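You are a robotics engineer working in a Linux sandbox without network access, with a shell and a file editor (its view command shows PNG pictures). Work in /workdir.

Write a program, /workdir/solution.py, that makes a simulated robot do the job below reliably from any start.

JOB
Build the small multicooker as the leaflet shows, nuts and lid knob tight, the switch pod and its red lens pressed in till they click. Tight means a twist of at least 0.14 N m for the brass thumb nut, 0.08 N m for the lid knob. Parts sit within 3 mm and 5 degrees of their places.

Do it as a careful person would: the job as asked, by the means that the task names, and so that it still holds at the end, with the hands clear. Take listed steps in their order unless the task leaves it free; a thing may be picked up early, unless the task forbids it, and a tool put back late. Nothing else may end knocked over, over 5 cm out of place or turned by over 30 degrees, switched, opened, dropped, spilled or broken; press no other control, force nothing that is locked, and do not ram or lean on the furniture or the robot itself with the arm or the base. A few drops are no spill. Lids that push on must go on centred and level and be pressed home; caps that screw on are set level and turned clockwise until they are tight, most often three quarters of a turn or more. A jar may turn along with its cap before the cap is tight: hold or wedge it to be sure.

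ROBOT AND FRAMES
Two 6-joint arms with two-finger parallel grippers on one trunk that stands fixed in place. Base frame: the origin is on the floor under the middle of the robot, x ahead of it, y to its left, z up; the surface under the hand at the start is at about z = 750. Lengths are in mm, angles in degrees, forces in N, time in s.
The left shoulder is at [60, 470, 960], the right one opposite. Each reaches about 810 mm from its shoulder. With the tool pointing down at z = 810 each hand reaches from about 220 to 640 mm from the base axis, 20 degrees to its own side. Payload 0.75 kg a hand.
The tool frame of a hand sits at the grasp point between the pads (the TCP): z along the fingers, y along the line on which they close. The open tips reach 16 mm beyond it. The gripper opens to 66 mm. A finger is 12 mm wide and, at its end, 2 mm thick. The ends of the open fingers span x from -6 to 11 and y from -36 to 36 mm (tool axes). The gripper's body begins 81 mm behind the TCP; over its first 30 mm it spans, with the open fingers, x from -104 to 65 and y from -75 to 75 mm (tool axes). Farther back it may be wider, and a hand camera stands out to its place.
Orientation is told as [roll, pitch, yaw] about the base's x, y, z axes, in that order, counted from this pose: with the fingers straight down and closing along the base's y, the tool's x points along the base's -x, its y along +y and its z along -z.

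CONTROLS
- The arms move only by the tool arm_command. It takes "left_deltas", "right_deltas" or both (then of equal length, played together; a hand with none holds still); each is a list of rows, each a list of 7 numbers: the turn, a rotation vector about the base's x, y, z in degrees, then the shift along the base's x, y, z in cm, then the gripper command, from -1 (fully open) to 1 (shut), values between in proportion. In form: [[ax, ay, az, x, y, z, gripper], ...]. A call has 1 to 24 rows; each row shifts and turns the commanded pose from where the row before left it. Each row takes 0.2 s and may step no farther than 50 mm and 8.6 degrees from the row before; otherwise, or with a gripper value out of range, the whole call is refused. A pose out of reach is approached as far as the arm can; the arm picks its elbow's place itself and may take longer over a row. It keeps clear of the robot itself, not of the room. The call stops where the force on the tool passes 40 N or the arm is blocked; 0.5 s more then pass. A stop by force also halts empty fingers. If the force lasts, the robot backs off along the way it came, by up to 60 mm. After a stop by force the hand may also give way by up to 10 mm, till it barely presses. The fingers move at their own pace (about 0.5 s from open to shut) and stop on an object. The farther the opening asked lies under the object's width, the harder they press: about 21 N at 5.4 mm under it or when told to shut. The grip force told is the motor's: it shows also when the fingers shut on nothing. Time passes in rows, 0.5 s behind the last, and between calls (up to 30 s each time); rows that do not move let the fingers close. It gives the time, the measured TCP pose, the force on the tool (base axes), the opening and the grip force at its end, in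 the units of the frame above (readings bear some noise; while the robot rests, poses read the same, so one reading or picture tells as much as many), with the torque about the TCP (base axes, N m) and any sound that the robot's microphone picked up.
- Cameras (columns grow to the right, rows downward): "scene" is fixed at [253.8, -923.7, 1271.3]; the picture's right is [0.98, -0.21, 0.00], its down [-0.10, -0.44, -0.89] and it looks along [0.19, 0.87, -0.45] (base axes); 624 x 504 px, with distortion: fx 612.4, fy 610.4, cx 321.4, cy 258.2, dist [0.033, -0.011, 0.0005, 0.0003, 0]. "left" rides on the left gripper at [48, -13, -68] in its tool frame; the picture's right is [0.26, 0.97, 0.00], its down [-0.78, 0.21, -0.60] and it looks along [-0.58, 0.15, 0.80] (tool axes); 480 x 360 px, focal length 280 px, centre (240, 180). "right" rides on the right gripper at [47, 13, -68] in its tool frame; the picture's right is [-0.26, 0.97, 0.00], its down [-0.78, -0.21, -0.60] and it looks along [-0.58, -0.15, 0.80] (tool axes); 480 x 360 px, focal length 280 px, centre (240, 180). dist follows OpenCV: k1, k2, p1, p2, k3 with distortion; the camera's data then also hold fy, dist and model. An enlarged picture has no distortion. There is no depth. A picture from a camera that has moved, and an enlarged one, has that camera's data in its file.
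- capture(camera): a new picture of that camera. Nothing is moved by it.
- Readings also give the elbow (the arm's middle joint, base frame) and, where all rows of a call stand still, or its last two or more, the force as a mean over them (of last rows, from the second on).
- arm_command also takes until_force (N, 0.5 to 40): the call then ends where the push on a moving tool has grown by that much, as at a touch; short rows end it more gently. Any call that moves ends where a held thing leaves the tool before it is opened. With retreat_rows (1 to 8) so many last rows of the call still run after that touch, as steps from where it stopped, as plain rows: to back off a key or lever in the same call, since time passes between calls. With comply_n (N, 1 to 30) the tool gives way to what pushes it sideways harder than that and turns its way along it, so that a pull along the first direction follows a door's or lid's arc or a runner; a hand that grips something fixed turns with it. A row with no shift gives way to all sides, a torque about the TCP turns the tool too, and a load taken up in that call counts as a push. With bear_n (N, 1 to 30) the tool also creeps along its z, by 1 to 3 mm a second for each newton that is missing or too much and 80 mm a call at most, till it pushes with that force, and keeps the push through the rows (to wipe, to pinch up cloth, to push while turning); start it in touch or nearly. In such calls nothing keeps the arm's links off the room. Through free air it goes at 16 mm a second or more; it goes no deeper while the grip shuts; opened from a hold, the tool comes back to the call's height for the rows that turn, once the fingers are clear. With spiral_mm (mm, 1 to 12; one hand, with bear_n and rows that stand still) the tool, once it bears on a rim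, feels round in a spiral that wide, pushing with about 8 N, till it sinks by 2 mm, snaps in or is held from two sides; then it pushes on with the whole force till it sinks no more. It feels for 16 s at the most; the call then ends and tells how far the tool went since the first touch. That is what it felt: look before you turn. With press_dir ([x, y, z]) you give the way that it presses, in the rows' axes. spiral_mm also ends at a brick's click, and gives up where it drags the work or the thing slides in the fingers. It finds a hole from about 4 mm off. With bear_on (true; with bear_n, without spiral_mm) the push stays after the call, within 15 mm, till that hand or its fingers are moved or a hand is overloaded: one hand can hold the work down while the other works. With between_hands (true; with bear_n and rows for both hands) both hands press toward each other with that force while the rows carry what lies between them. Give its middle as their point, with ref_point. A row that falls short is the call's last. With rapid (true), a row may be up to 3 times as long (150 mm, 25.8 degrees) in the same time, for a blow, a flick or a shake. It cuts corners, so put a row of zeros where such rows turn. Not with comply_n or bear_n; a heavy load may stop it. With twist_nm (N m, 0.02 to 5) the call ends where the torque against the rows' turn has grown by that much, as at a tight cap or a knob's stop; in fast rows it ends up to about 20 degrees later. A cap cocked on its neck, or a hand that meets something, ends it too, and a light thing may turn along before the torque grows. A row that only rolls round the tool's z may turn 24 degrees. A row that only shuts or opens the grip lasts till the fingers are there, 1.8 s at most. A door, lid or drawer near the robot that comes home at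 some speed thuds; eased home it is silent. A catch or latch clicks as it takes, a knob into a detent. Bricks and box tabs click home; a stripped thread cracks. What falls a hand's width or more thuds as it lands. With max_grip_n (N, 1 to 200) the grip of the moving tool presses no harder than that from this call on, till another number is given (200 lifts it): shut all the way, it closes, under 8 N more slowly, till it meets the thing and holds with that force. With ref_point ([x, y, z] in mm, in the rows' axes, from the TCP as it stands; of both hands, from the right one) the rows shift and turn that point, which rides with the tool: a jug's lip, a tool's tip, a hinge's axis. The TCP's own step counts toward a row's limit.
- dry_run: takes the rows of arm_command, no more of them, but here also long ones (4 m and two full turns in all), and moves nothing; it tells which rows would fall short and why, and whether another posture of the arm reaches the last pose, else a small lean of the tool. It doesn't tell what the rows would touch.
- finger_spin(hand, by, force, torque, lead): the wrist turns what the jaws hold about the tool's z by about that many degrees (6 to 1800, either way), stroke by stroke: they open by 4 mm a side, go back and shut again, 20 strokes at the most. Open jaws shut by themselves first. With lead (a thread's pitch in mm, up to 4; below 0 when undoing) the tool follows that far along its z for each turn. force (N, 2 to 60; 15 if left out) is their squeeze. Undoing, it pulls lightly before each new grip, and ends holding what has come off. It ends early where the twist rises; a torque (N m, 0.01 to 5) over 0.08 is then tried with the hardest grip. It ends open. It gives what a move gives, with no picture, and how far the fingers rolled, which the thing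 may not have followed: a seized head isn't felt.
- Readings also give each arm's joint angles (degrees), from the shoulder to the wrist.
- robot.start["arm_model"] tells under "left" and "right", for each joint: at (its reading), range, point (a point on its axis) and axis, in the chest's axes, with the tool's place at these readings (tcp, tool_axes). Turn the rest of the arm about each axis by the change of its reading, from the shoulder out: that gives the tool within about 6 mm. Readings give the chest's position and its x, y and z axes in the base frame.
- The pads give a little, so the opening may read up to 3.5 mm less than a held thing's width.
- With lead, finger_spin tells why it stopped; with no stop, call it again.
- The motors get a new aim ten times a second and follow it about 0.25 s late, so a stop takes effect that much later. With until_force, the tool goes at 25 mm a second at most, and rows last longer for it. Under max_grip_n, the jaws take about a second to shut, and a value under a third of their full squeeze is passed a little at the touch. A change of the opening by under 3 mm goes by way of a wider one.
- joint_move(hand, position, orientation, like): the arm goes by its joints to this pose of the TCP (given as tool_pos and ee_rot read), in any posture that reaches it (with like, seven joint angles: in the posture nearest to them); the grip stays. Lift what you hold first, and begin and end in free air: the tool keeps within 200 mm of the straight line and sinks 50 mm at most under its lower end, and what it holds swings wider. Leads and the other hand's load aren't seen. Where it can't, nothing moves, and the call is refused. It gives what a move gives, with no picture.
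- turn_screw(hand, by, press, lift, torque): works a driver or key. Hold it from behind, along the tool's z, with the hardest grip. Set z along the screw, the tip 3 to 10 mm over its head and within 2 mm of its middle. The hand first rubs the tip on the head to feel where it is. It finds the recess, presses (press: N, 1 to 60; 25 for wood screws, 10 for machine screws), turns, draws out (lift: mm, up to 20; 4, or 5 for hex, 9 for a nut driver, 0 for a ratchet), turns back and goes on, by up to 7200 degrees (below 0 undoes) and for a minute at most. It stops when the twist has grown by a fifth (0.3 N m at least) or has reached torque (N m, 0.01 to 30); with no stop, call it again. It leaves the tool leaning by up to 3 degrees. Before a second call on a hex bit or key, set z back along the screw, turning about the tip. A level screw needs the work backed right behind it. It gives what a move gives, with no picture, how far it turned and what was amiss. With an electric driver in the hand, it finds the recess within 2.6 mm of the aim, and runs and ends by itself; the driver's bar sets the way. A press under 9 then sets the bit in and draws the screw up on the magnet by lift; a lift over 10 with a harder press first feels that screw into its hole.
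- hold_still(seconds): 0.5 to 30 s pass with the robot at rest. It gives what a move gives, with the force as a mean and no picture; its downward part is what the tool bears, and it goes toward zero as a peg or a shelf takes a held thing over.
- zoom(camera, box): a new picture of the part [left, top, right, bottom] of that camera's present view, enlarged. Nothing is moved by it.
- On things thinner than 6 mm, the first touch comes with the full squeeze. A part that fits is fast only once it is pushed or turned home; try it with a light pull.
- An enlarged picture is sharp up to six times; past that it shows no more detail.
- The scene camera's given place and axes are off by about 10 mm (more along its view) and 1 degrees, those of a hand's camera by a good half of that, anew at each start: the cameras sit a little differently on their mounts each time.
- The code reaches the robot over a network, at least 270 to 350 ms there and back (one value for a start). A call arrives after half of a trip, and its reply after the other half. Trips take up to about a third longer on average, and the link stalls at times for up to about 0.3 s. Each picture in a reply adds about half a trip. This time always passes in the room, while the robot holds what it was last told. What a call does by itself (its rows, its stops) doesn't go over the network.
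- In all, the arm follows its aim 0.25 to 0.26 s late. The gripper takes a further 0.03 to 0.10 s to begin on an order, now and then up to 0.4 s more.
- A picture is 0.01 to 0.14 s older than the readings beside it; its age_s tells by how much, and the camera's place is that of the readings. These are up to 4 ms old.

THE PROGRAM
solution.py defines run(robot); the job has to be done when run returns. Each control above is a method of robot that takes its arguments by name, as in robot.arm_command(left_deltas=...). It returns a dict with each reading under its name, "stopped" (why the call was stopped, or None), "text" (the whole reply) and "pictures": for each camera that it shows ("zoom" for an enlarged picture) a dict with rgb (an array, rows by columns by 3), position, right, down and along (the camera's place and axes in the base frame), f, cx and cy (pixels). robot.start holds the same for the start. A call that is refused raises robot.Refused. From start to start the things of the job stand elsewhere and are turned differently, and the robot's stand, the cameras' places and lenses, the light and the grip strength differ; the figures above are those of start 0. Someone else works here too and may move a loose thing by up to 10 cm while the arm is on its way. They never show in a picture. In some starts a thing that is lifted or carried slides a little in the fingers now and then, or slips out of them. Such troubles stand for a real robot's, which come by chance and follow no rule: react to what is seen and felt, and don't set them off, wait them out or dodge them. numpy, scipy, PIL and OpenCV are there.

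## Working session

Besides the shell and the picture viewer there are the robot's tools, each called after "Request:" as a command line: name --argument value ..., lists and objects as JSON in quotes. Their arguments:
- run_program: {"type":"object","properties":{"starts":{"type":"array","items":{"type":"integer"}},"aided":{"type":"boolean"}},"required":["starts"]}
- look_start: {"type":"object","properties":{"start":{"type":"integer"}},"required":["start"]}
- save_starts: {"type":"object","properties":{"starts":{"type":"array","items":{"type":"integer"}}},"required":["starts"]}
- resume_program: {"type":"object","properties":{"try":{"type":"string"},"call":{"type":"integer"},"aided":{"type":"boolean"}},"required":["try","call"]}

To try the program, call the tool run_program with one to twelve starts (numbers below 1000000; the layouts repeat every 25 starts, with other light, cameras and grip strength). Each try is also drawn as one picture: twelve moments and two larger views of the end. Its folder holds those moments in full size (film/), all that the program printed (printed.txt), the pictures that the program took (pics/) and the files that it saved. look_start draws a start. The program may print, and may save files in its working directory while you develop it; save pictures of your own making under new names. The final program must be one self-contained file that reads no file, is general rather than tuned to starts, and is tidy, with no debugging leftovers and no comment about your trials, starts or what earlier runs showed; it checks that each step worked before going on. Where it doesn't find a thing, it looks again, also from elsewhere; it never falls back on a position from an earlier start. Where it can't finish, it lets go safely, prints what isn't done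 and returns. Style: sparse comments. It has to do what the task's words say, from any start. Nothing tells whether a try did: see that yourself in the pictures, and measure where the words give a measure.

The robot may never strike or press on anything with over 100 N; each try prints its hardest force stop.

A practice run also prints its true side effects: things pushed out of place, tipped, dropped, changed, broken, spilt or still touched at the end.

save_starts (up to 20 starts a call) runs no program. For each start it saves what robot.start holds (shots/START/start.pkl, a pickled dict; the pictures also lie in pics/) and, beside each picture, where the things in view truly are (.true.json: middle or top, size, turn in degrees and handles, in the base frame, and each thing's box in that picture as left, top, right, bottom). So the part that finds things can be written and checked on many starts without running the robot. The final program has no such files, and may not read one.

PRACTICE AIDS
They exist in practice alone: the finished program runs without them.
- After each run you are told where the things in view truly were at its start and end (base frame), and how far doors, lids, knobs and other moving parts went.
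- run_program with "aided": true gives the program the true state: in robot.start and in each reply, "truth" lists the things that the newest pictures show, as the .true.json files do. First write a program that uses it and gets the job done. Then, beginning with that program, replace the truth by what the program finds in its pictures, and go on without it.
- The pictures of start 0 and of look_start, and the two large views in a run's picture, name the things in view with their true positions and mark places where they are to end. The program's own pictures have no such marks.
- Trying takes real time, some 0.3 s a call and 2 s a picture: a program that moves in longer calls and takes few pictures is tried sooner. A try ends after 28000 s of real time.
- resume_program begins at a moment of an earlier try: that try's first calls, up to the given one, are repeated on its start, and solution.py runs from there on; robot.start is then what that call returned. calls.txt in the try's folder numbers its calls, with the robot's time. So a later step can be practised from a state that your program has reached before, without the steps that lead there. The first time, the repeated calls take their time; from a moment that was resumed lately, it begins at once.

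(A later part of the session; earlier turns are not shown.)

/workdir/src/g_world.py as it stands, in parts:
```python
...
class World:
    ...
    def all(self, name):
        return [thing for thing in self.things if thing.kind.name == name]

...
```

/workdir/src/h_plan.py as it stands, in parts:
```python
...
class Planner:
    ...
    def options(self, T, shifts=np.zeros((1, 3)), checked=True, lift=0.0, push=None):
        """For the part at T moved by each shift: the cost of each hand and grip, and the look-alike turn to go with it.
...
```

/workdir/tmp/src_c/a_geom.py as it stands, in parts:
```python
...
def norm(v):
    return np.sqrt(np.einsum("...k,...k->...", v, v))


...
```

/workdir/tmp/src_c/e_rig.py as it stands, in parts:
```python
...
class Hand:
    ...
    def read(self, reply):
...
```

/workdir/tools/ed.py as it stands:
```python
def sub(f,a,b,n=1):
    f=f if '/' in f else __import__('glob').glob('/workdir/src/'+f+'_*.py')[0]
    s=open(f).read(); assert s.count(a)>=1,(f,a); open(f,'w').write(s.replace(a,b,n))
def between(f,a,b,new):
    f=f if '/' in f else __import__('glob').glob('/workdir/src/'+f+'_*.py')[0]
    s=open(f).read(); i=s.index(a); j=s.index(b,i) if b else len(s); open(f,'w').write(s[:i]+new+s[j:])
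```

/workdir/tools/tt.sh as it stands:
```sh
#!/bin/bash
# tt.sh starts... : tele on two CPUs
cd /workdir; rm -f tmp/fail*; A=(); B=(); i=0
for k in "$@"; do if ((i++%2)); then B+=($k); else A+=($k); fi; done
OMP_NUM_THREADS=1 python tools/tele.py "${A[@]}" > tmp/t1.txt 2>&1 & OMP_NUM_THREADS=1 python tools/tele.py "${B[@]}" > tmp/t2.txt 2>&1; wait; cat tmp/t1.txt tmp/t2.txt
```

```bash
cd /workdir && cat > tmp/a.py <<'E'
exec(open('/workdir/tools/ed.py').read())
between('h','        checked = set()','            ahead, chain','''        checked = np.zeros(len(poses), bool)
        for _ in range(120):
''')
between('h','            if checked.issuperset(used):','        return None\n\n\ndef swept','''            if checked[used].all():
                return total.min(), h, g, poses[used[0]], turn[used[0]]
            for k in set(used) - set(np.nonzero(checked)[0]):
                cost[k], turn[k] = (a[0] for a in self.options(poses[k]))
                checked[k] = True
                price += ~checked * np.maximum(1 - norm(poses[:, :3, 3] - poses[k, :3, 3]) / 150, 0)
''')
E
python tmp/a.py; tools/tt.sh 7 8 9 4 2 11
```

```text
== start 7 FAIL origin [445. -71.] site [ 395. -101.] 0 missing [] 48s
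   
   FAIL spring no hand can take the spring to its place 
 spacer:l(t45>45 e46>58)>[293.  29.] 
   FAIL spacer no hand can take the spacer to its place 
 
   FAIL spacer no hand can take the spacer to its place 
 nut:r(t45>45 e71>111)>[ 293. -421.] nut:r(t8>7 e34>118)>[ 363. -331.] thermostat:r(t8>8 e24>87) pot:r(t9>8 e98>103 sk9) 24
== start 9 FAIL origin [545.  29.] site [ 485. -166.] -24 missing [] 75s
   thermostat:r(t49>49 e38>68)>[393. -11.] pot:l(t8>8 e79>131 sk8)>[443. 399.] pot:l(t8>8 e131>89 sk8)>[443.  59.] pot:r(t9>8 e56>98 sk9) knob:r(t45>45 e41>64)>[392.  93.] knob:l(t45>45 e55>68)>[393.  -1.] cup:r(t8>8 e34>31) 
   FAIL paddle no hand can take the paddle to its place 
 31
== start 2 ok origin [395.  79.] site [345.  79.] 0 missing [] 40s
   nut:l(t49>41 e115>63)>[543. 169.] pot:r(t8>8 e77>66 sk8) 24
== start 8 ok origin [ 495. -121.] site [ 455. -136.] -12 missing [] 58s
   spring:r(t49>49 e42>69)>[ 583. -621.] spacer:r(t45>45 e92>88)>[ 633. -451.] shell:r(t30>30 e35>88) pot:r(t24>24 e39>106 sk8) paddle:r(t30>30 e30>110) 30
== start 4 ok origin [ 395. -171.] site [ 345. -171.] 0 missing [] 36s
   pot:r(t8>8 e67>71 sk8) 21
== start 11 ok origin [ 395. -121.] site [ 355. -151.] 0 missing [] 37s
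   thermostat:r(t52>52 e63>70)>[ 553. -481.] pot:r(t9>8 e56>61 sk9) 22
```

```bash
cd /workdir && wc -l src/*.py && ls tools tmp | head -100 && ls runs | tail -5
```

```text
   151 src/a_geom.py
   201 src/b_calib.py
   196 src/c_solids.py
   174 src/d_view.py
   187 src/e_rig.py
   199 src/f_parts.py
   272 src/g_world.py
   291 src/h_plan.py
   236 src/i_skills.py
   482 src/j_job.py
  2389 total
tmp:
a.py
b.py
base.pkl
c.py
chk.py
col.pkl
d.py
e.py
e1.py
e2.py
e3.py
e4.py
e5.py
e6.py
ed1.py
f.py
fail7_0.pkl
fail7_0.png
fail7_2.pkl
fail7_2.png
fail7_3.pkl
fail7_3.png
fail9_17.pkl
fail9_17.png
ff.py
fits.pkl
fr.py
fr2.py
fr3.py
g.py
h.py
j.py
j2.py
j3.py
j4.py
j_015_start0.pkl
j_015_start2.pkl
j_015_start4.pkl
l10.py
l6.pkl
l9.py
lidlook.py
m.png
m1.png
m1.png.pkl
m2.png
m2.png.pkl
m3.png
m_nut.png
m_spacer.png
m_spring.png
m_thermostat.png
matloc.py
model.py
mods.py
nonuts.py
o1.txt
o2.txt
p.py
q.py
r.py
src_a
src_b
src_c
sv0.pkl
sv1.pkl
sv10.pkl
sv11.pkl
sv2.pkl
sv3.pkl
sv4.pkl
sv5.pkl
sv6.pkl
sv7.pkl
sv8.pkl
sv9.pkl
t.py
t1.txt
t2.py
t2.txt
t3.py
w0.pkl
w1.pkl
w10.pkl
w11.pkl
w2.pkl
w3.pkl
w4.pkl
w5.pkl
w6.pkl
w7.pkl
w8.pkl
w9.pkl
x1.py
x1all.py
x2.py
x3.py
x_lid.py

035_start0
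036_start0
037_start0
038_start0
039_start0
```

```bash
cd /workdir && cat src/h_plan.py
```

```text
# ---------------------------------------------------------------- planning

class Setback(Exception):
    """Something did not work out, and may be tried again."""


class Impasse(Setback):
    """There is no way to do something as things stand."""


def hover(T, share=1.0):
    """Where the tool waits before it goes to the pose T."""
    return shifted(T, share * (15 * EZ - 45 * T[..., :3, 2]))


def arm_balls(hand, T, balls):
    """The balls that ride on the tool at the poses T, and those of the forearm."""
    elbow, wrist = (p[..., None, :] for p in hand.chain.links(hand.readings_for(T))[3:5])
    forearm = wrist + np.linspace(0.15, 1, 6)[:, None] * (elbow - wrist)
    centres = np.concatenate([apply(T, balls[..., :3]), forearm], -2)
    radii = np.concatenate([balls[..., 3:], np.full(balls.shape[:-2] + (6, 1), 38.0)], -2)
    return np.concatenate([centres, np.broadcast_to(radii, centres.shape[:-1] + (1,))], -1)


def carried_balls(hand):
    balls = hand_balls(max(hand.width, hand.opening))
    if hand.held is None:
        return balls
    load = hand.held.kind.balls
    return np.r_[balls, np.c_[apply(hand.hold, load[:, :3]), load[:, 3]]]


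def strain(hand, T):
    """How awkward the tool poses T are for the arm: infinite where it cannot take them."""
    q = hand.readings_for(T)
    beyond = np.maximum(np.maximum([-120, -80, 50, 0, 30, -90] - q, q - [120, 58, 150, 0, 110, 90]), 0)
    cost = np.sum((beyond / [30, 6, 16, 60, 12, 35]) ** 2, -1)
    return np.where(np.all((q > JOINT_LOW + 0.5) & (q < JOINT_HIGH - 0.5), -1), cost, np.inf)


def route(world, hand, goal, step):
    """Joint readings that lead up, across and down to the goal, no higher than need be."""
    start, balls, skip = hand.tool, carried_balls(hand), [hand.held]

    def leg(T, q, pace, straight=True):
        return np.clip(hand.track(T, q, pace, straight), JOINT_LOW, JOINT_HIGH)

    def room(way, balls):
        return world.room(arm_balls(hand, hand.tool_at(way), balls), skip, within=15.0).min()

    best = -np.inf, None
    for height in np.arange(max(start[2, 3], goal[2, 3]), 1150, 20.0):
        above = [shifted(T, EZ * (height - T[2, 3])) for T in (start, goal)]
        up = leg(above[0], hand.q, step)
        for straight in (True, False)[hand.held is None:]:
            across = np.r_[up[-1:], leg(above[1], up[-1], 15.0, straight)]
            least = room(across, balls) if np.abs(np.diff(across, axis=0)).max() < 20 else -np.inf
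            if least > best[0]:
                across = leg(above[1], up[-1], step, straight)
                best = least, np.r_[up, up[-1:], across, across[-1:], leg(goal, across[-1], min(step, 30.0))]
        if best[0] > 12:
            break
    if best[0] < 2:
        raise Setback("there is no free way for the %s arm" % hand.name)
    return best[1]


def vantage(world, hands, point, distance, avoid=()):
    """The hand and the tool pose for a look at the point, along another line than those in `avoid`."""
    R = tool_axes(np.arange(0, 360, 20.0)[:, None], np.arange(-36, 37, 9.0)).reshape(-1, 3, 3)
    options = []
    for hand, far in itertools.product(hands, (1, 1.25, 1.6)):
        mount = hand.rig.cal.mount(hand.name)
        sight = R @ mount[:3, :3] @ unit(np.array([0, -0.15, 1]))
        T = pose(point - far * distance * sight - R @ mount[:3, 3], R)
        cost = strain(hand, T) + ((np.degrees(np.arccos(-sight[:, 2])) - 18) / 14) ** 2 + 8 * (far - 1)
        cost += norm(hand.readings_for(T) - hand.q) / 150 + sum(4 * np.exp((sight @ line - 1) * 12) for line in avoid)
        options += [(cost[k], hand, T[k], sight[k]) for k in np.nonzero(cost < np.inf)[0]]
    for _, hand, T, sight in sorted(options, key=lambda o: o[0]):
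        if world.room(arm_balls(hand, T, hand_balls(FULL_OPEN)), within=25.0).min() > 20:
            return hand, T, sight
    raise Setback("a place cannot be looked at")


class Move:
    """One way to carry a part: the hand, its grip (a pose in the part's frame) and the pose that the part gets."""

    def __init__(self, hand, grip, goal, final):
        self.hand, self.grip, self.goal, self.final = hand, grip, goal, final


def lies_under(thing, points, margin):
    """Whether the thing is in the way of what has these points, as that comes down from above."""
    own, sides = apply(thing.T, thing.shape.points), ConvexHull(points[:, :2]).equations
    return np.any((own[:, 2] > points[:, 2].min() - 1) & ((own[:, :2] @ sides[:, :2].T + sides[:, 2]).max(1) < margin))


class Planner:
    """Finds how to get a part to a pose, setting it down on the way where the grip or the hand has to change.

    Other loose parts, unless they count as `fixed`, may be set aside first at a price.
    """
    DETOUR = 6.0

    def __init__(self, world, hands, thing, kept, fixed):
        self.world, self.hands, self.thing, self.kind, self.kept = world, hands, thing, thing.kind, kept
        self.holder = next((hand for hand in hands if hand.held is thing), None)
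        self.grips = thing.kind.grips + ([Grip(inv(self.holder.hold), self.holder.grip.width)] if self.holder else [])
        self.poses = np.array([grip.T for grip in self.grips])
        self.balls = np.array([hand_balls(grip.opening) for grip in self.grips])
        self.movable = [t for t in world.things if t.T is not None and t is not thing
                        and not (self.holder or t.built or t in fixed or t.kind.name == "base")]
        self.prices = np.array([np.inf] + [8 + t.shape.radius / 4 + 10 * (t.kind.name == "paddle") for t in self.movable])

    def crowding(self, hand, T, balls):
        """What it costs that the fixed things, and each movable one, are near as the hand goes to the poses T."""
        found = np.zeros((len(T), len(self.prices)))
        found[~hand.reaches(hover(T)), 0] = np.inf
        for poses in (T, hover(T, 0.25), hover(T, 0.6), hover(T), shifted(T, 25 * EZ)):
            for live in np.array_split(np.nonzero(found[:, 0] < np.inf)[0], len(T) // 200 + 1):
                if len(live):
                    arm = arm_balls(hand, poses[live], balls[live])
                    room = np.array([self.world.room(arm, self.movable + [self.thing], 4.5)]
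                                    + [room_from(t.shape, t.T, arm, 4.5) for t in self.movable])
                    cost = np.where(room + np.minimum(arm[..., 3] / 4, 5) > 1, ((4.5 - room) / 2) ** 2, np.inf)
                    found[live] = np.maximum(found[live], cost.max(2).T)
        return found

    def options(self, T, shifts=np.zeros((1, 3)), checked=True, lift=0.0, push=None):
        """For the part at T moved by each shift: the cost of each hand and grip, and the look-alike turn to go with it.

        With `lift`, the part has to be fitted there from that far above; with `push`, the fingers are to close that way.
        """
        tools = T @ self.kind.alike[:, None] @ self.poses
        lowest = (np.einsum("sgk,gnk->sgn", tools[..., 2, :3], self.balls[..., :3]) - self.balls[..., 3]).min(2) + tools[..., 2, 3]
        ground = TABLE_Z if checked else apply(T, self.kind.hull)[:, 2].min()
        turn, index = np.nonzero((lowest > ground + 0.7) & (tools[..., 2, 2] < 0.05) & (np.abs(tools[..., 2, 1]) < 0.55))
        tools = tools[turn, index]
        own = np.array([grip.cost for grip in self.grips])[index] + ((180 - tilt_of(tools)) / (15 if lift else 28)) ** 2 + 25 * tools[:, 2, 1] ** 2
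        if push is not None:
            own += 100 * (1 - np.abs(tools[:, :3, 1] @ push)) + 4 * ((tools[:, :3, 3] - T[:3, 3]) @ push > 30)
        cost = np.full((len(shifts), len(self.hands), len(self.kind.alike), len(self.grips)), np.inf, np.float32)
        for h, hand in enumerate(self.hands if len(tools) else ()):
            found = own + strain(hand, shifted(tools, shifts[:, None]))
            if lift:
                found += 3 * strain(hand, shifted(tools, lift * EZ))
            live = np.nonzero(found[0] < np.inf)[0]
            if checked and len(live):
                found[0, live] += np.minimum(self.crowding(hand, tools[live], self.balls[index[live]]), self.prices).sum(1)
            cost[:, h, turn, index] = found
        return cost.min(2), cost.argmin(2)

    def first(self):
        """The options for taking the part from where it is."""
        if self.holder is None:
            return [a[0] for a in self.options(self.thing.T)]
        cost = np.full((len(self.hands), len(self.grips)), np.inf)
        cost[self.hands.index(self.holder), -1] = 0
        return cost, np.zeros(cost.shape, int)

    def blockers(self, move):
        """The things that have to be set aside for the move, and the outlines of the room that it needs."""
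        tools, balls = np.array([self.thing.T, move.goal]) @ move.grip.T, hand_balls(move.grip.opening)
        near = (self.crowding(move.hand, tools, np.array([balls] * 2)) > self.prices)[:, 1:].any(0)
        part = apply(move.goal, self.kind.hull)
        outlines = [np.vstack([centres + (balls[:, 3:] + 5) * out for out in ring_points(1, 0, 8)]) for centres in apply(tools, balls[:, :3])]
        return [t for t, blocks in zip(self.movable, near) if blocks or lies_under(t, part, 5)], outlines + [part]

    def stages(self, rests):
        """Free places on the table: the part's poses there, their costs, and the options at each."""
        world, kind, found = self.world, self.kind, []
        small = [t for t in self.movable if t.shape.radius < 45 < kind.shape.radius]
        space, cleared = (world.open_space([self.thing] + gone, self.kept) for gone in ([], small))
        spots = world.spots(10.0).reshape(-1, 3)
        spots = spots[np.min([norm((spots - hand.chain.shoulder)[:, :2]) for hand in self.hands], 0) < 680]
        square = (spots[:, :2] // 60) @ [1, 100]
        for rest, yaw in ((rest, yaw) for rest in rests for yaw in kind.headings(rest, 30)):
            T = shifted(world.laid(kind, rot(2, yaw) @ rest, world.origin), -world.origin)
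            outline = apply(T, kind.hull) * [1, 1, 0]
            outline = outline[cv2.convexHull(np.float32(outline[:, :2]), returnPoints=False)[:, 0]]
            outline = np.vstack([outline[::len(outline) // 24 + 1] * k for k in np.linspace(0, 1, int(kind.shape.radius / 18) + 2)])
            free = space(spots[:, None] + outline).min(1)
            level = np.where(world.inset(spots) > 0, world.inset(spots[:, None] + 0.8 * outline).min(1),
                             -world.inset(spots[:, None] + outline).max(1)) > 8
            price = (np.maximum(45 - free, 0) / 20) ** 2 + 20 * (free < 12) + 0.5 * (spots[:, 2] < MAT_Z)
            price[~level | (cleared(spots[:, None] + outline).min(1) < 12)] = np.inf
            order = np.argsort(price)[:np.sum(price < np.inf)]
            chosen = order[np.unique(square[order], return_index=True)[1]]
            if len(chosen):
                cost, turn = self.options(shifted(T, spots[chosen[0]]), spots[chosen] - spots[chosen[0]], False)
                found += zip(shifted(T, spots[chosen]), price[chosen], cost, turn)
        return found

    def plan(self, goal, lift, screwed=False, aside=False):
        """The first move toward the goal; with `aside`, one that ends on the table."""
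        last, last_turn = (a[0] for a in self.options(goal, checked=not aside, lift=lift))
        if screwed:
            last[:, 1:] = np.inf
        first, first_turn = self.first

        def move(h, g, T, turn, final):
            before = self.kind.alike[first_turn[h, g]]
            grip = Grip(before @ self.poses[g], self.grips[g].width)
            return Move(self.hands[h], grip, T @ self.kind.alike[turn[h, g]] @ inv(before), final)

        direct = first + last + (np.inf if aside else 0)
        least, best = direct.min(), move(*np.unravel_index(direct.argmin(), direct.shape), goal, last_turn, True)
        bound = self.DETOUR + first.min() + last.min() + 2
        standing = [] if self.kind.name == "paddle" else self.kind.rests[:1]
        for rests in (standing, standing + [R for R in self.kind.rests if abs(R[2, 2]) < 0.1]):
            if least > bound + 20 * (rests is not standing):
                found = self.detour(self.stages(rests), first, last, least)
                if found:
                    least, best = found[0], move(*found[1:], False)
        if least == np.inf:
            raise Impasse("no hand can take the %s to its place" % self.kind.name)
        return best

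    def detour(self, stages, first, last, limit):
        """The cheapest way over the stages, if under the limit: its cost, then hand, grip, pose and turns of its first move."""
        if not stages:
            return None
        poses, price, cost, turn = (np.array(column) for column in zip(*stages))
        checked = np.zeros(len(poses), bool)
        for _ in range(120):
            ahead, chain = last, []
            for _ in range(3):
                onward = (cost + ahead).reshape(len(cost), -1)
                landing = cost + (onward.min(1) + price + self.DETOUR)[:, None, None]
                chain.append((landing.argmin(0), landing.min(0) < last, onward.argmin(1)))
                ahead = np.minimum(last, landing.min(0))
            total = first + landing.min(0)
            if not total.min() < limit:
                return None
            h, g = held = np.unravel_index(total.argmin(), total.shape)
            used = []
            for stage, staged, onward in chain[::-1]:
                if used and not staged[held]:
                    break
                used.append(stage[held])
                held = np.unravel_index(onward[used[-1]], total.shape)
            if checked[used].all():
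                return total.min(), h, g, poses[used[0]], turn[used[0]]
            for k in set(used) - set(np.nonzero(checked)[0]):
                cost[k], turn[k] = (a[0] for a in self.options(poses[k]))
                checked[k] = True
                price += ~checked * np.maximum(1 - norm(poses[:, :3, 3] - poses[k, :3, 3]) / 150, 0)
        return None


def swept_gap(points, start, sites):
    """How far each point stays from the base as it slides from the pose `start` to each of the sites."""
    gaps = []
    for centre, radius in (([0, 0, 0], 87), ([-108, 0, 0], 38)):
        a, run = apply(start, centre)[:2], (apply(sites, [centre])[:, :, :2] - apply(start, centre)[:2])
        share = np.clip(np.sum((points[:, :2] - a) * run, -1) / (np.sum(run * run, -1) + 1e-9), 0, 1)
        gaps.append(norm(points[:, :2] - a - share[..., None] * run) - radius)
    return np.minimum(*gaps)


def in_the_way(thing, start, sites):
    """For each site, whether the thing would hinder the base on its way there."""
    points = apply(thing.T, thing.kind.hull[::len(thing.kind.hull) // 40 + 1])
    return (norm(sites[:, :3, 3] - start[:3, 3]) > 5) & (swept_gap(points, start, sites).min(1) < 8)


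def choose_site(world, hands, fixed):
    """A pose for the base in which one arm reaches the posts and the lid's knob with its tool upright."""
    start = world.all("base")[0].T
    steps = np.array(list(itertools.product(range(-90, 61, 10), range(-345, 346, 15), range(-24, 25, 12))), float)
    sites = pose(start[:3, 3] + steps * [1, 1, 0], rot(2, steps[:, 2]) @ start[:3, :3])
    tools = pose(apply(sites, [(*post, 66) for post in POSTS] + [(0, 0, 180)]), tool_axes(0))
    elbows = [hand.readings_for(tools)[..., 2].min(1) for hand in hands]
    cost = np.min([np.where(e > 34, (np.maximum(60 - e, 0) / 9) ** 2, np.inf) for e in elbows], 0)
    cost += norm(steps[:, :2]) / 100 + (steps[:, 2] / 24) ** 2 + 2 * steps.any(1)
    cost[(world.inset(sites[:, :3, 3]) < 95) | (world.inset(apply(sites, [(-108, 0, 0)])[:, 0]) < 5)] = np.inf
    sites, cost = sites[cost < np.inf], cost[cost < np.inf]
    fixtures = FIXTURES.points[::20] + world.origin
    cost[swept_gap(fixtures, start, sites).min(1) < 8] += 100
    for thing in world.things:
        name, apart = thing.kind.name, norm((sites[:, :3, 3] - thing.middle)[:, :2])
        if name == "paddle":
            cost += (np.maximum(200 - apart, 0) / 25) ** 2
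        elif name != "base":
            shut_in = (apart < 100 + 0.8 * thing.shape.radius) & (name not in ("spring", "spacer", "plate", "nut", "thermostat"))
            blocks = in_the_way(thing, start, sites)
            cost += (blocks | shut_in) * (1.5 + (thing.shape.radius / 35) ** 2 + 10 * (name == "shell")) + 100 * blocks * (thing in fixed)
    return sites[cost.argmin()]
```

```bash
cd /workdir && cat src/j_job.py
```

```text
# ---------------------------------------------------------------- the job

class Thread:
    """The twist that a screwed part needs, its turns, the finger tips' height over its seat and how far they press down."""

    def __init__(self, twist, turns, tips, press):
        self.twist, self.turns, self.tips, self.press = twist, turns, tips, press


class Step:
    """A part, the part that takes it and its seat there.

    `entry` is the height over the seat at which it goes in, `free` that at which it is let go.
    A `loose` part has so much play that it has to be centred by sight; a `blind` one hides its seat.
    """

    def __init__(self, name, parent, seat, entry, free=0.0, thread=None, click=False, loose=False, blind=False):
        self.name, self.parent, self.seat, self.entry = name, parent, pose(seat), entry
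        self.free, self.thread, self.click, self.loose, self.blind = free, thread, click, loose, blind


STEPS = [Step("spring", "base", (0, 0, 20.0), 5),
         *[Step("spacer", "base", (*post, 20.0), 27) for post in POSTS],
         Step("plate", "base", (0, 0, 34.0), 13),
         *[Step("nut", "base", (*post, 39.0), 8, 6.3, Thread(0.14, 6.3, 11.5, 0)) for post in POSTS],
         Step("thermostat", "plate", (0, 0, -10.1), 12, 9),
         Step("shell", "base", (0, 0, 20.0), 7),
         Step("pod", "base", (-108, 0, 12.0), 9.5, 4, click=True),
         Step("lens", "pod", (0, 0, 40.0), 6, 3, click=True),
         Step("pot", "shell", (0, 0, 28.1), 60, loose=True),
         Step("lid", "pot", (0, 0, 69.3), 7, loose=True, blind=True),
         Step("knob", "lid", (0, 0, 33.1), 7.9, 2.0, Thread(0.08, 2.4, 15.0, 8), loose=True),
         Step("cup", "shell", (0, 101.8, 30.8), 15),
         Step("holder", "shell", (0, -101.85, 30.8), 15),
         Step("paddle", "holder", (0, 0, 2.0), 44)]


def step_of(name):
    return next(step for step in STEPS if step.name == name)


def seat_in_base(name):
    return np.eye(4) if name == "base" else seat_in_base(step_of(name).parent) @ step_of(name).seat


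@functools.lru_cache(4)
def union(parts):
    """The shape made of these shapes at their offsets."""
    return Shape(*[piece.moved(np.array(offset)) for shape, offset in parts for piece in shape.pieces])


class Screwing:
    """A part that has been set on its thread: the hand that turns it, that hand's first pose and the degrees left."""

    def __init__(self, step, hand):
        self.step, self.hand, self.thing, self.tool = step, hand, hand.held, hand.tool
        self.left, self.caught = 360.0 * step.thread.turns, False


class Job(Worker):
    """Builds the cooker."""

    def __init__(self, robot):
        super().__init__(robot)
        self.site, self.kept, self.fixed, self.done = None, [], [], 0
        self.screwing, self.adrift, self.trusted = None, False, False

    @property
    def base(self):
        return self.world.all("base")[0]

    def seat(self, step):
        return self.world.all(step.parent)[0].T @ step.seat

    def cooker(self, loose=False):
        """The shape of what is built, the loose parts only if asked for."""
        parts = [t for t in self.world.things if t is self.base or (t.built and (loose or not t.loose))]
        return union(tuple((t.shape, tuple(np.round(apply(inv(self.base.T), t.T[:3, 3]), 2))) for t in parts))

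    # ---- getting over setbacks

    def insist(self, action, *arguments):
        """Does something, and tries again after a setback."""
        for left in range(8, -1, -1):
            try:
                return action(*arguments)
            except Exception as setback:
                print("Setback: %s" % setback)
                if not left:
                    raise
                self.regain()

    def regain(self):
        """Takes the hands back from what they were at, and notes what they have lost."""
        for hand in self.hands:
            where = apply(hand.tool, TIP)
            if self.screwing and hand is self.screwing.hand:
                hand.held = None
            elif hand.held and not hand.gripping:
                hand.held.lose(where)
                hand.held = None
            if hand.held is None and hand.width == 0:
                self.rig.set_fingers(hand, hand.opening + SPARE, slack=True)
            if self.world and self.world.room(arm_balls(hand, hand.tool, carried_balls(hand)), [hand.held], 20.0).min() < 15:
                self.rig.line(hand, shifted(hand.tool, 25 * EZ) if hand.held else hover(hand.tool), 8.0, touching=True)

    def find_again(self):
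        """Looks for the cooker if it seems to have moved, and for the parts that are lost."""
        world, base, things = self.world, self.base, self.world.things
        if self.adrift:
            whole = Thing(Kind("cooker", self.cooker(True), 1, []))
            world.things, world.obstacles[1:] = [t for t in things if not t.built] + [whole], [(whole.shape, base.T)]
            try:
                self.find([whole], [], base.T[:3, 3])
            finally:
                world.things, world.obstacles[1:] = things, []
            self.shift_cooker(gap(base.T, whole.T), base.T[:3, 3])
            self.adrift, self.trusted, base.built = False, True, self.done > 0
        for thing in things:
            if thing.T is None:
                self.find([thing], [], thing.last)

    # ---- fetching

    def planner(self, thing):
        return Planner(self.world, self.hands, thing, self.kept, self.fixed)

    def fetch(self, thing, aside=False, step=None):
        """Takes the part in the grip that gets it to the step's seat; with `aside`, only sets it down out of the way."""
        step = step or step_of(thing.kind.name)
        for _ in range(16):
            planner = self.planner(thing)
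            seat = self.site @ seat_in_base(step.name) if aside else self.seat(step)
            move = planner.plan(shifted(seat, step.free * EZ), step.entry - step.free + 12, step.thread is not None, aside)
            if not self.clear(*planner.blockers(move), thing) and (planner.holder or self.pick(thing, move)):
                if move.final:
                    return move
                self.lay(thing, move)
                if aside:
                    return None
        raise Setback("the %s does not get nearer to its place" % thing.kind.name)

    def clear(self, things, outlines, waiting):
        """Sets the smallest of these things down outside the outlines, or else notes it as fixed; tells whether there was any."""
        kept, fixed = self.kept, self.fixed
        for thing in sorted(things, key=lambda t: t.shape.radius)[:1]:
            self.kept, self.fixed = kept + outlines, fixed + [waiting]
            try:
                self.fetch(thing, True)
            except Impasse:
                fixed = fixed + [thing]
            finally:
                self.kept, self.fixed = kept, fixed
        return bool(things)

    def make_way(self):
        """Sets aside those parts that the finished cooker would shut in."""
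        world, base = self.world, self.base
        whole = union(tuple((KINDS[name].shape, tuple(seat_in_base(name)[:3, 3])) for name in ("shell", "pod", "lid", "knob", "cup", "holder")))
        for thing in [t for t in world.things if not t.built and t.kind.name != "shell"]:
            now = self.planner(thing).first[0].min()
            world.obstacles.append((whole, base.T))
            later = self.planner(thing).first[0].min()
            world.obstacles.pop()
            if later > now + (25 if thing.shape.radius > 45 else 8):
                self.clear([thing], [], base)

    def place_base(self):
        """Slides the base to where one arm can work all round it."""
        world, base, crowd = self.world, self.base, None
        for _ in range(20):
            if crowd is None or any(t in self.fixed for t in crowd):
                self.site = choose_site(world, self.hands, self.fixed)
                self.kept = [apply(self.site, np.r_[ring_points(125, 0, 24), BASE.points[::20]])]
            if norm(gap(base.T, self.site)) < 8:
                base.T = upright(base.T, MAT_Z)
                self.site, base.built = base.T, True
                return
            way = np.vstack([apply(T, BASE.points[::20]) for T in (base.T, self.site)])
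            crowd = [t for t in world.things if t.kind.name not in ("base", "paddle") and in_the_way(t, base.T, self.site[None])[0]]
            if not self.clear(crowd, [way], base):
                self.slide(base, way)
        raise Setback("the base does not get to its place")

    def slide(self, base, way):
        planner, whole = self.planner(base), gap(base.T, self.site)
        costs = np.array([planner.options(nudged(base.T, whole * share))[0][0] for share in np.linspace(0, 1, 7)])
        costs = costs[0] + np.maximum.accumulate(costs)[2:] + np.linspace(16, 0, 5)[:, None, None]
        demand(costs.min() < np.inf, "no hand can slide the base")
        k, h, g = np.unravel_index(costs.argmin(), costs.shape)
        hand = self.hands[h]
        moves = [Move(hand, planner.grips[g], nudged(base.T, whole * share / 6), True) for share in range(1, k + 3)]
        things, outlines = (sum(lists, []) for lists in zip(*map(planner.blockers, moves)))
        if not self.clear(things, outlines + [way], base) and self.pick(base, moves[-1]):
            try:
                self.line(hand, moves[-1].goal @ inv(hand.hold), 10.0, touching=True)
            finally:
                self.release(hand)
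                base.T = upright(base.T, MAT_Z)
            self.confirm(base, hand)

    # ---- fitting

    def shows(self, fit):
        """Whether enough of the cooker is in sight to go by the fit; if it is, the cooker has to be there."""
        self.adrift = fit.length > 250 and fit.share < 0.28 and not self.trusted
        demand(not self.adrift, "the cooker is not where it was")
        return fit.length > 250 and fit.share > 0.28

    def find_cooker(self, views, others):
        """Measures the base with what is firm on it as a whole."""
        T = self.base.T
        others = [(shape, U) for shape, U in others if not any(t.built and not t.loose and t.T is U for t in self.world.things)]
        stayed = snap(self.cooker(), views, T, spread_of([0.2, 0.2, 0.4], [1, 1, 0.6]), others, 1.6)
        moved = hunt(self.cooker(), views, T, spread_of([0.2, 0.2, 1.6], [4, 4, 0.6]), others, 8.0)
        fit = moved if moved.share > stayed.share + 0.07 else stayed
        if self.shows(fit):
            self.shift_cooker(gap(T, fit.T), T[:3, 3])

    def find_parent(self, step, views, others):
        """Measures the part that has the step's seat, and lets what is built follow it; returns the seat's pose."""
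        parent = self.world.all(step.parent)[0]
        others = [(shape, T) for shape, T in others if shape is not parent.shape]
        play = 2.0 if parent.loose else 1.0
        spread = about(spread_of([0.25, 0.25, 0.5], [play, play, 0.5]), parent.T, self.seat(step)[:3, 3])
        fit = (hunt if parent.loose else snap)(parent.shape, views, parent.T, spread, others, 2 * play)
        if fit.length < 150 or fit.share < 0.3 or step.blind:
            return self.seat(step)
        self.shift_cooker(gap(parent.T, fit.T), parent.T[:3, 3], parent.loose)
        return fit.T @ step.seat

    def shift_cooker(self, change, pivot, only_loose=False):
        for thing in self.world.things:
            if thing.built and (thing.loose or not only_loose):
                thing.T = nudged(thing.T, change * [0, 0, 1, 1, 1, 0], pivot)

    def line_up(self, step, hand, dodge):
        """Brings the held part just over its seat, looking at both; returns the pose that it is to get, `dodge` to one side."""
        thing, radius, planned = hand.held, hand.held.shape.radius + 10, hand.hold
        for look in range(4):
            views = [self.look(hand)] if look == 0 or radius > 50 else []
            if radius <= 50:
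                views.append(self.look_closely(hand, apply(hand.tool @ hand.hold, thing.kind.middle) - 5 * EZ, radius))
            self.size_up(hand, views[-1:], self.world.solids([thing]))
            slide = hand.hold @ inv(planned)
            demand(norm(turn_of(slide[:3, :3])) < 6 and norm(apply(slide, TIP) - TIP) < 3.5, "the %s has slid in the fingers" % step.name)
            T = hand.tool @ hand.hold
            if look == 0:
                self.find_cooker(views, self.world.solids([thing]) + [(thing.shape, T)])
            seat = thing.kind.matched(self.find_parent(step, views, self.world.solids([thing]) + [(thing.shape, T)]), T)
            if step.thread:
                seat = pose(seat[:3, 3], turn_to(hand.tool[:3, 2], -EZ) @ T[:3, :3])
            seat = seat @ pose(dodge * EY)
            over = shifted(seat, (step.entry + 4) * EZ)
            if look and norm(gap(T, over) * [1, 1, 1, 1, 1, 0.5]) < 1.2 + 0.5 * look:
                break
            self.line(hand, over @ inv(hand.hold), 6.0, point=over[:3, 3])
        return seat

    def lower(self, hand, seat, height, step=2.5):
        """Presses the held part toward this height over the seat; returns the height that it gets to."""
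        goal = shifted(seat, height * EZ)
        self.line(hand, goal @ inv(hand.hold), step, point=goal[:3, 3], touching=True)
        return (hand.tool @ hand.hold)[2, 3] - seat[2, 3]

    def wiggle(self, hand, seat, level, radius):
        """Circles about the seat with the held part pressed toward this level."""
        sway = 0 if hand.held.kind.round else np.degrees(0.7 * radius / hand.held.shape.radius)
        Ts = [nudged(seat, np.r_[0, 0, sway * np.sin(2.5 * a), radius * np.cos(a), radius * np.sin(a), level])
              for a in np.linspace(0, 2.4 * np.pi, 13)]
        stopped = self.rig.follow({hand: hand.readings_for(np.array(Ts) @ inv(hand.hold))}, rest=0, touching=True)
        demand(not stopped, stopped)

    def sink(self, step, hand, seat, height, radius):
        """Lowers the held part to this height over its seat, circling if it sticks; tells whether it got there."""
        limit = max(height + 3.3, step.entry - 10)
        reached = self.lower(hand, seat, height, 2.5 if height > step.entry - 15 else 5.0)
        if reached > limit and not self.rig.latched:
            self.wiggle(hand, seat, max(height, reached - 3.5), radius)
            reached = self.lower(hand, seat, height)
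        return reached < limit or self.rig.latched

    def insert(self, step, hand):
        """Lowers the held part onto its seat; one that clicks is pressed harder and harder till it does."""
        rig, heights = self.rig, [step.entry - 4.5] * int(step.entry - step.free > 4) + [step.free - 2]
        for radius, dodge in ((1.8, 0), (2.6, 3.5), (1.8, -3.5), (3.2, 0)):
            seat, rig.sounds = self.line_up(step, hand, dodge * (step.name == "paddle")), []
            if all(self.sink(step, hand, seat, height, radius) for height in heights) or (step.blind and radius > 3):
                break
            self.line(hand, shifted(seat, (step.entry + 8) * EZ) @ inv(hand.hold), 5.0)
        else:
            raise Setback("the %s does not go in" % step.name)
        for depth in range(2, 21, 3):
            if step.click and (not rig.latched or ("pop" in rig.sounds and depth < 15)):
                self.lower(hand, seat, -depth)
        demand(rig.latched or not step.click, "the %s does not click" % step.name)

    # ---- screwing

    def roll_range(self, hand, tool):
        """The angles between which the wrist is free to roll with the tool at this pose."""
        angles, spin = np.arange(-160, 161, 10.0), hand.chain.side * hand.readings_for(tool)[5]
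        balls = arm_balls(hand, tool @ pose(R=rot(2, angles - spin)), BODY_BALLS)[:, :len(BODY_BALLS)]
        barred = angles[self.world.room(balls).min(1) < 3]
        return barred[barred < spin].max(initial=-170) + 10, barred[barred > spin].min(initial=170) - 10

    def regrip(self, work, spin, offset):
        """Lets go of the part on its thread, rolls to `spin` and grips it anew.

        The part comes to lie `offset` from the wrist's axis, toward the middle of the pads.
        """
        step, hand, thing = work.step, work.hand, work.thing
        self.rig.set_fingers(hand, hand.grip.opening, slack=True)
        hand.held = None
        self.rig.roll(hand, spin, 23)
        seat = self.seat(step)
        T = thing.T = shifted(seat, step.free * max(work.left, 0) / (360 * step.thread.turns) * EZ)
        views = [self.look_closely(hand, thing.middle, thing.shape.radius + 11)]
        fit = snap(thing.shape, views, T, about(spread_of(0.5, [2.5, 2.5, 1.0]), T, T[:3, 3]), (), 4.0)
        if fit.share > 0.35:
            self.shift_cooker(gap(T, fit.T) * [0, 0, 0, 1, 1, 0], T[:3, 3], step.loose)
            thing.T = pose(np.r_[fit.T[:2, 3], T[2, 3]])
            work.caught |= work.left < 360 * (step.thread.turns - 1.2)
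        elif not work.caught:
            self.screwing = None
            raise Setback("the %s does not show on its thread" % step.name)
        R = turn_to(hand.tool[:3, 2], -EZ) @ hand.tool[:3, :3]
        aim = np.r_[thing.T[:2, 3], seat[2, 3] + step.thread.tips] - R @ [offset, 0, TIP[2]]
        if step.loose:
            aim += np.clip(self.off_axis(thing) + R @ [offset, 0, 0], -1.5, 1.5)
        self.settle(hand, pose(aim, R), 6.0, 1.2)
        self.rig.set_fingers(hand, 0, slack=True)
        demand(hand.gripping, "the fingers missed the %s" % step.name)
        hand.held, hand.hold = thing, inv(hand.tool) @ thing.T
        if step.thread.press:
            self.line(hand, shifted(hand.tool, -step.thread.press * EZ), 4.0, touching=True)

    def screw(self, work):
        """Turns the part down stroke by stroke till the twist rises, then tightens it."""
        hand, thread, rig = work.hand, work.step.thread, self.rig
        (low, high), idle, firm = self.roll_range(hand, work.tool), [0.05], 0
        if hand.held is None:
            self.travel(hand, shifted(work.tool, 30 * EZ))
            self.find_cooker([self.look(hand)], self.world.solids())
            self.regrip(work, low, 1.5)
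        while True:
            before = hand.spin
            stopped = rig.roll(hand, high, 23 if work.left - (high - before) > 250 else 12, twist_nm=0.04)
            work.left -= hand.spin - before
            idle += [] if stopped else [hand.twist]
            for _ in range(4 if stopped or work.left < -400 else 0):
                self.regrip(work, min(hand.spin, high - 36), TIP[0])
                twists = []
                while len(twists) < 6 and max(twists, default=0) < 1.5 * thread.twist:
                    rig.roll(hand, hand.spin + 6, 2)
                    twists.append(hand.twist - np.median(idle))
                firm += max(twists) > 1.1 * thread.twist
                if firm > 1:
                    return
                if max(twists) < 0.6 * thread.twist:
                    break
            if work.left < -1300:
                print("The %s may not be tight." % work.step.name)
                return
            self.regrip(work, low, 1.5)

    # ---- the whole

    def off_axis(self, thing):
        """The shift that brings the part onto the cooker's axis."""
        return (self.world.all("shell")[0].T - thing.T)[:3, 3] * [1, 1, 0]

    def inspect(self, step, thing, hand):
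        """Tells whether the part lies on its seat, with a look from elsewhere in case of doubt."""
        shape, views, sights = thing.shape, [], []
        for look in range(2):
            if look or shape.radius > 60 or step.loose:
                hand, _ = self.look_at(thing.middle, 130 + shape.radius, sights)
            sights.append(unit(thing.middle - hand.camera[:3, 3]))
            views.append(self.look(hand))
            if shape.radius < 50:
                views.append(self.look_closely(hand, thing.middle, shape.radius + 14))
            self.find_cooker(views, self.world.solids())
            self.find_parent(step, views, self.world.solids())
            seat, others = thing.kind.matched(self.seat(step), thing.T), self.world.solids([thing])
            play = 2.5 if step.loose else 1.0
            seated = hunt(shape, views, seat, spread_of([0.2, 0.2, 1], [play, play, 0.6]), others, 2.4 * play)
            Ts = [shifted(seated.T, EZ * height) for height in np.arange(0, min(step.entry, 30) + 3, 4.0)]
            fit = max((snap(shape, views, T, about(spread_of(2, [play, play, 2.5]), T, apply(T, thing.kind.middle)), others, 2.0)
                       for T in Ts), key=lambda f: f.share)
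            off, thing.T = gap(seated.T, fit.T), fit.T
            lifted = off[5] + np.radians(norm(off[:2])) * norm(thing.kind.hull[:, :2]).max()
            if seated.share > 0.35 and (lifted < 3.5 or seated.share > fit.share - 0.03) and norm(gap(seat, seated.T)[3:]) < 2.6 * play:
                thing.T = pose(np.r_[seated.T[:2, 3], seat[2, 3]], self.seat(step)[:3, :3])
                return True
        return False

    def centre(self, step, thing):
        """Brings a loose part onto the cooker's axis: the fingers close about that place, but short of a grip."""
        for _ in range(5):
            off = self.off_axis(thing)
            if norm(off) < 1.6:
                return
            planner = Planner(self.world, self.hands, thing, self.kept, self.world.things)
            cost, turn = (a[0] for a in planner.options(shifted(thing.T, off), push=unit(off)))
            h, g = np.unravel_index(cost.argmin(), cost.shape)
            hand, grip = self.hands[h], planner.grips[g]
            goal = shifted(thing.T, off) @ thing.kind.alike[turn[h, g]] @ grip.T
            hand.width = grip.opening + 2 * norm(off)
            self.travel(hand, hover(goal))
            self.look(hand)
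            self.settle(hand, hover(goal, 0.3), 20.0, 2.5)
            self.settle(hand, goal, 8.0, 0.6)
            for width in (grip.width + 1.5, grip.opening):
                self.rig.set_fingers(hand, width)
            self.back_off(hand)
            self.inspect(step, thing, hand)

    def mount(self, step):
        """Fetches a part for the step and sets it on its seat; returns the part and the hand that still holds it."""
        loose = [thing for thing in self.world.all(step.name) if not thing.built]
        held = [hand.held for hand in self.hands if hand.held in loose]
        thing = (held or sorted(loose, key=lambda t: norm(t.middle - self.seat(step)[:3, 3])))[0]
        move = self.fetch(thing, step=step)
        self.travel(move.hand, shifted(move.goal, (step.entry - step.free + 12) * EZ) @ inv(move.hand.hold))
        self.insert(step, move.hand)
        return thing, move.hand

    def build(self, step):
        self.find_again()
        if not self.base.built:
            self.place_base()
        self.fixed = []
        if step.name == "shell" and not any(hand.held for hand in self.hands):
            self.make_way()
        thing, hand = (self.screwing.thing, self.screwing.hand) if self.screwing else self.mount(step)
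        if step.thread:
            self.screwing = self.screwing or Screwing(step, hand)
            self.screw(self.screwing)
        self.release(hand)
        demand(self.rig.latched or not step.click, "the %s has come loose again" % step.name)
        if not self.inspect(step, thing, hand):
            if step.blind:
                pot = self.world.all("pot")[0]
                pot.T = pose(np.r_[thing.T[:2, 3] + 2.5 * unit(thing.T[:2, 2]), pot.T[2, 3]])
            demand(step.click or (step.thread and self.screwing.left < 500), "the %s is not on its seat" % step.name)
            thing.T = self.seat(step)
        thing.built, thing.loose = True, step.loose
        self.screwing, self.trusted = None, False

    def work(self):
        if self.world is None:
            self.insist(self.survey)
        for step in STEPS[self.done:]:
            self.insist(self.build, step)
            self.done += 1
            if step.loose:
                self.insist(self.centre, step, self.world.all(step.name)[0])

    def withdraw(self):
        """Sets down what is still held, and parks both hands."""
        for hand in self.hands:
            if hand.held:
                self.fetch(hand.held, True)
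        for hand in self.hands if self.world else ():
            self.travel(hand, parking(hand))


def run(robot):
    job = Job(robot)
    try:
        job.work()
        print("The multicooker is built.")
    except Exception as setback:
        print("Not done: %s (%s)" % (", ".join(step.name for step in STEPS[job.done:]), setback))
        job.regain()
    try:
        job.insist(job.withdraw)
    except Exception as setback:
        print("The hands are not parked (%s)" % setback)
```

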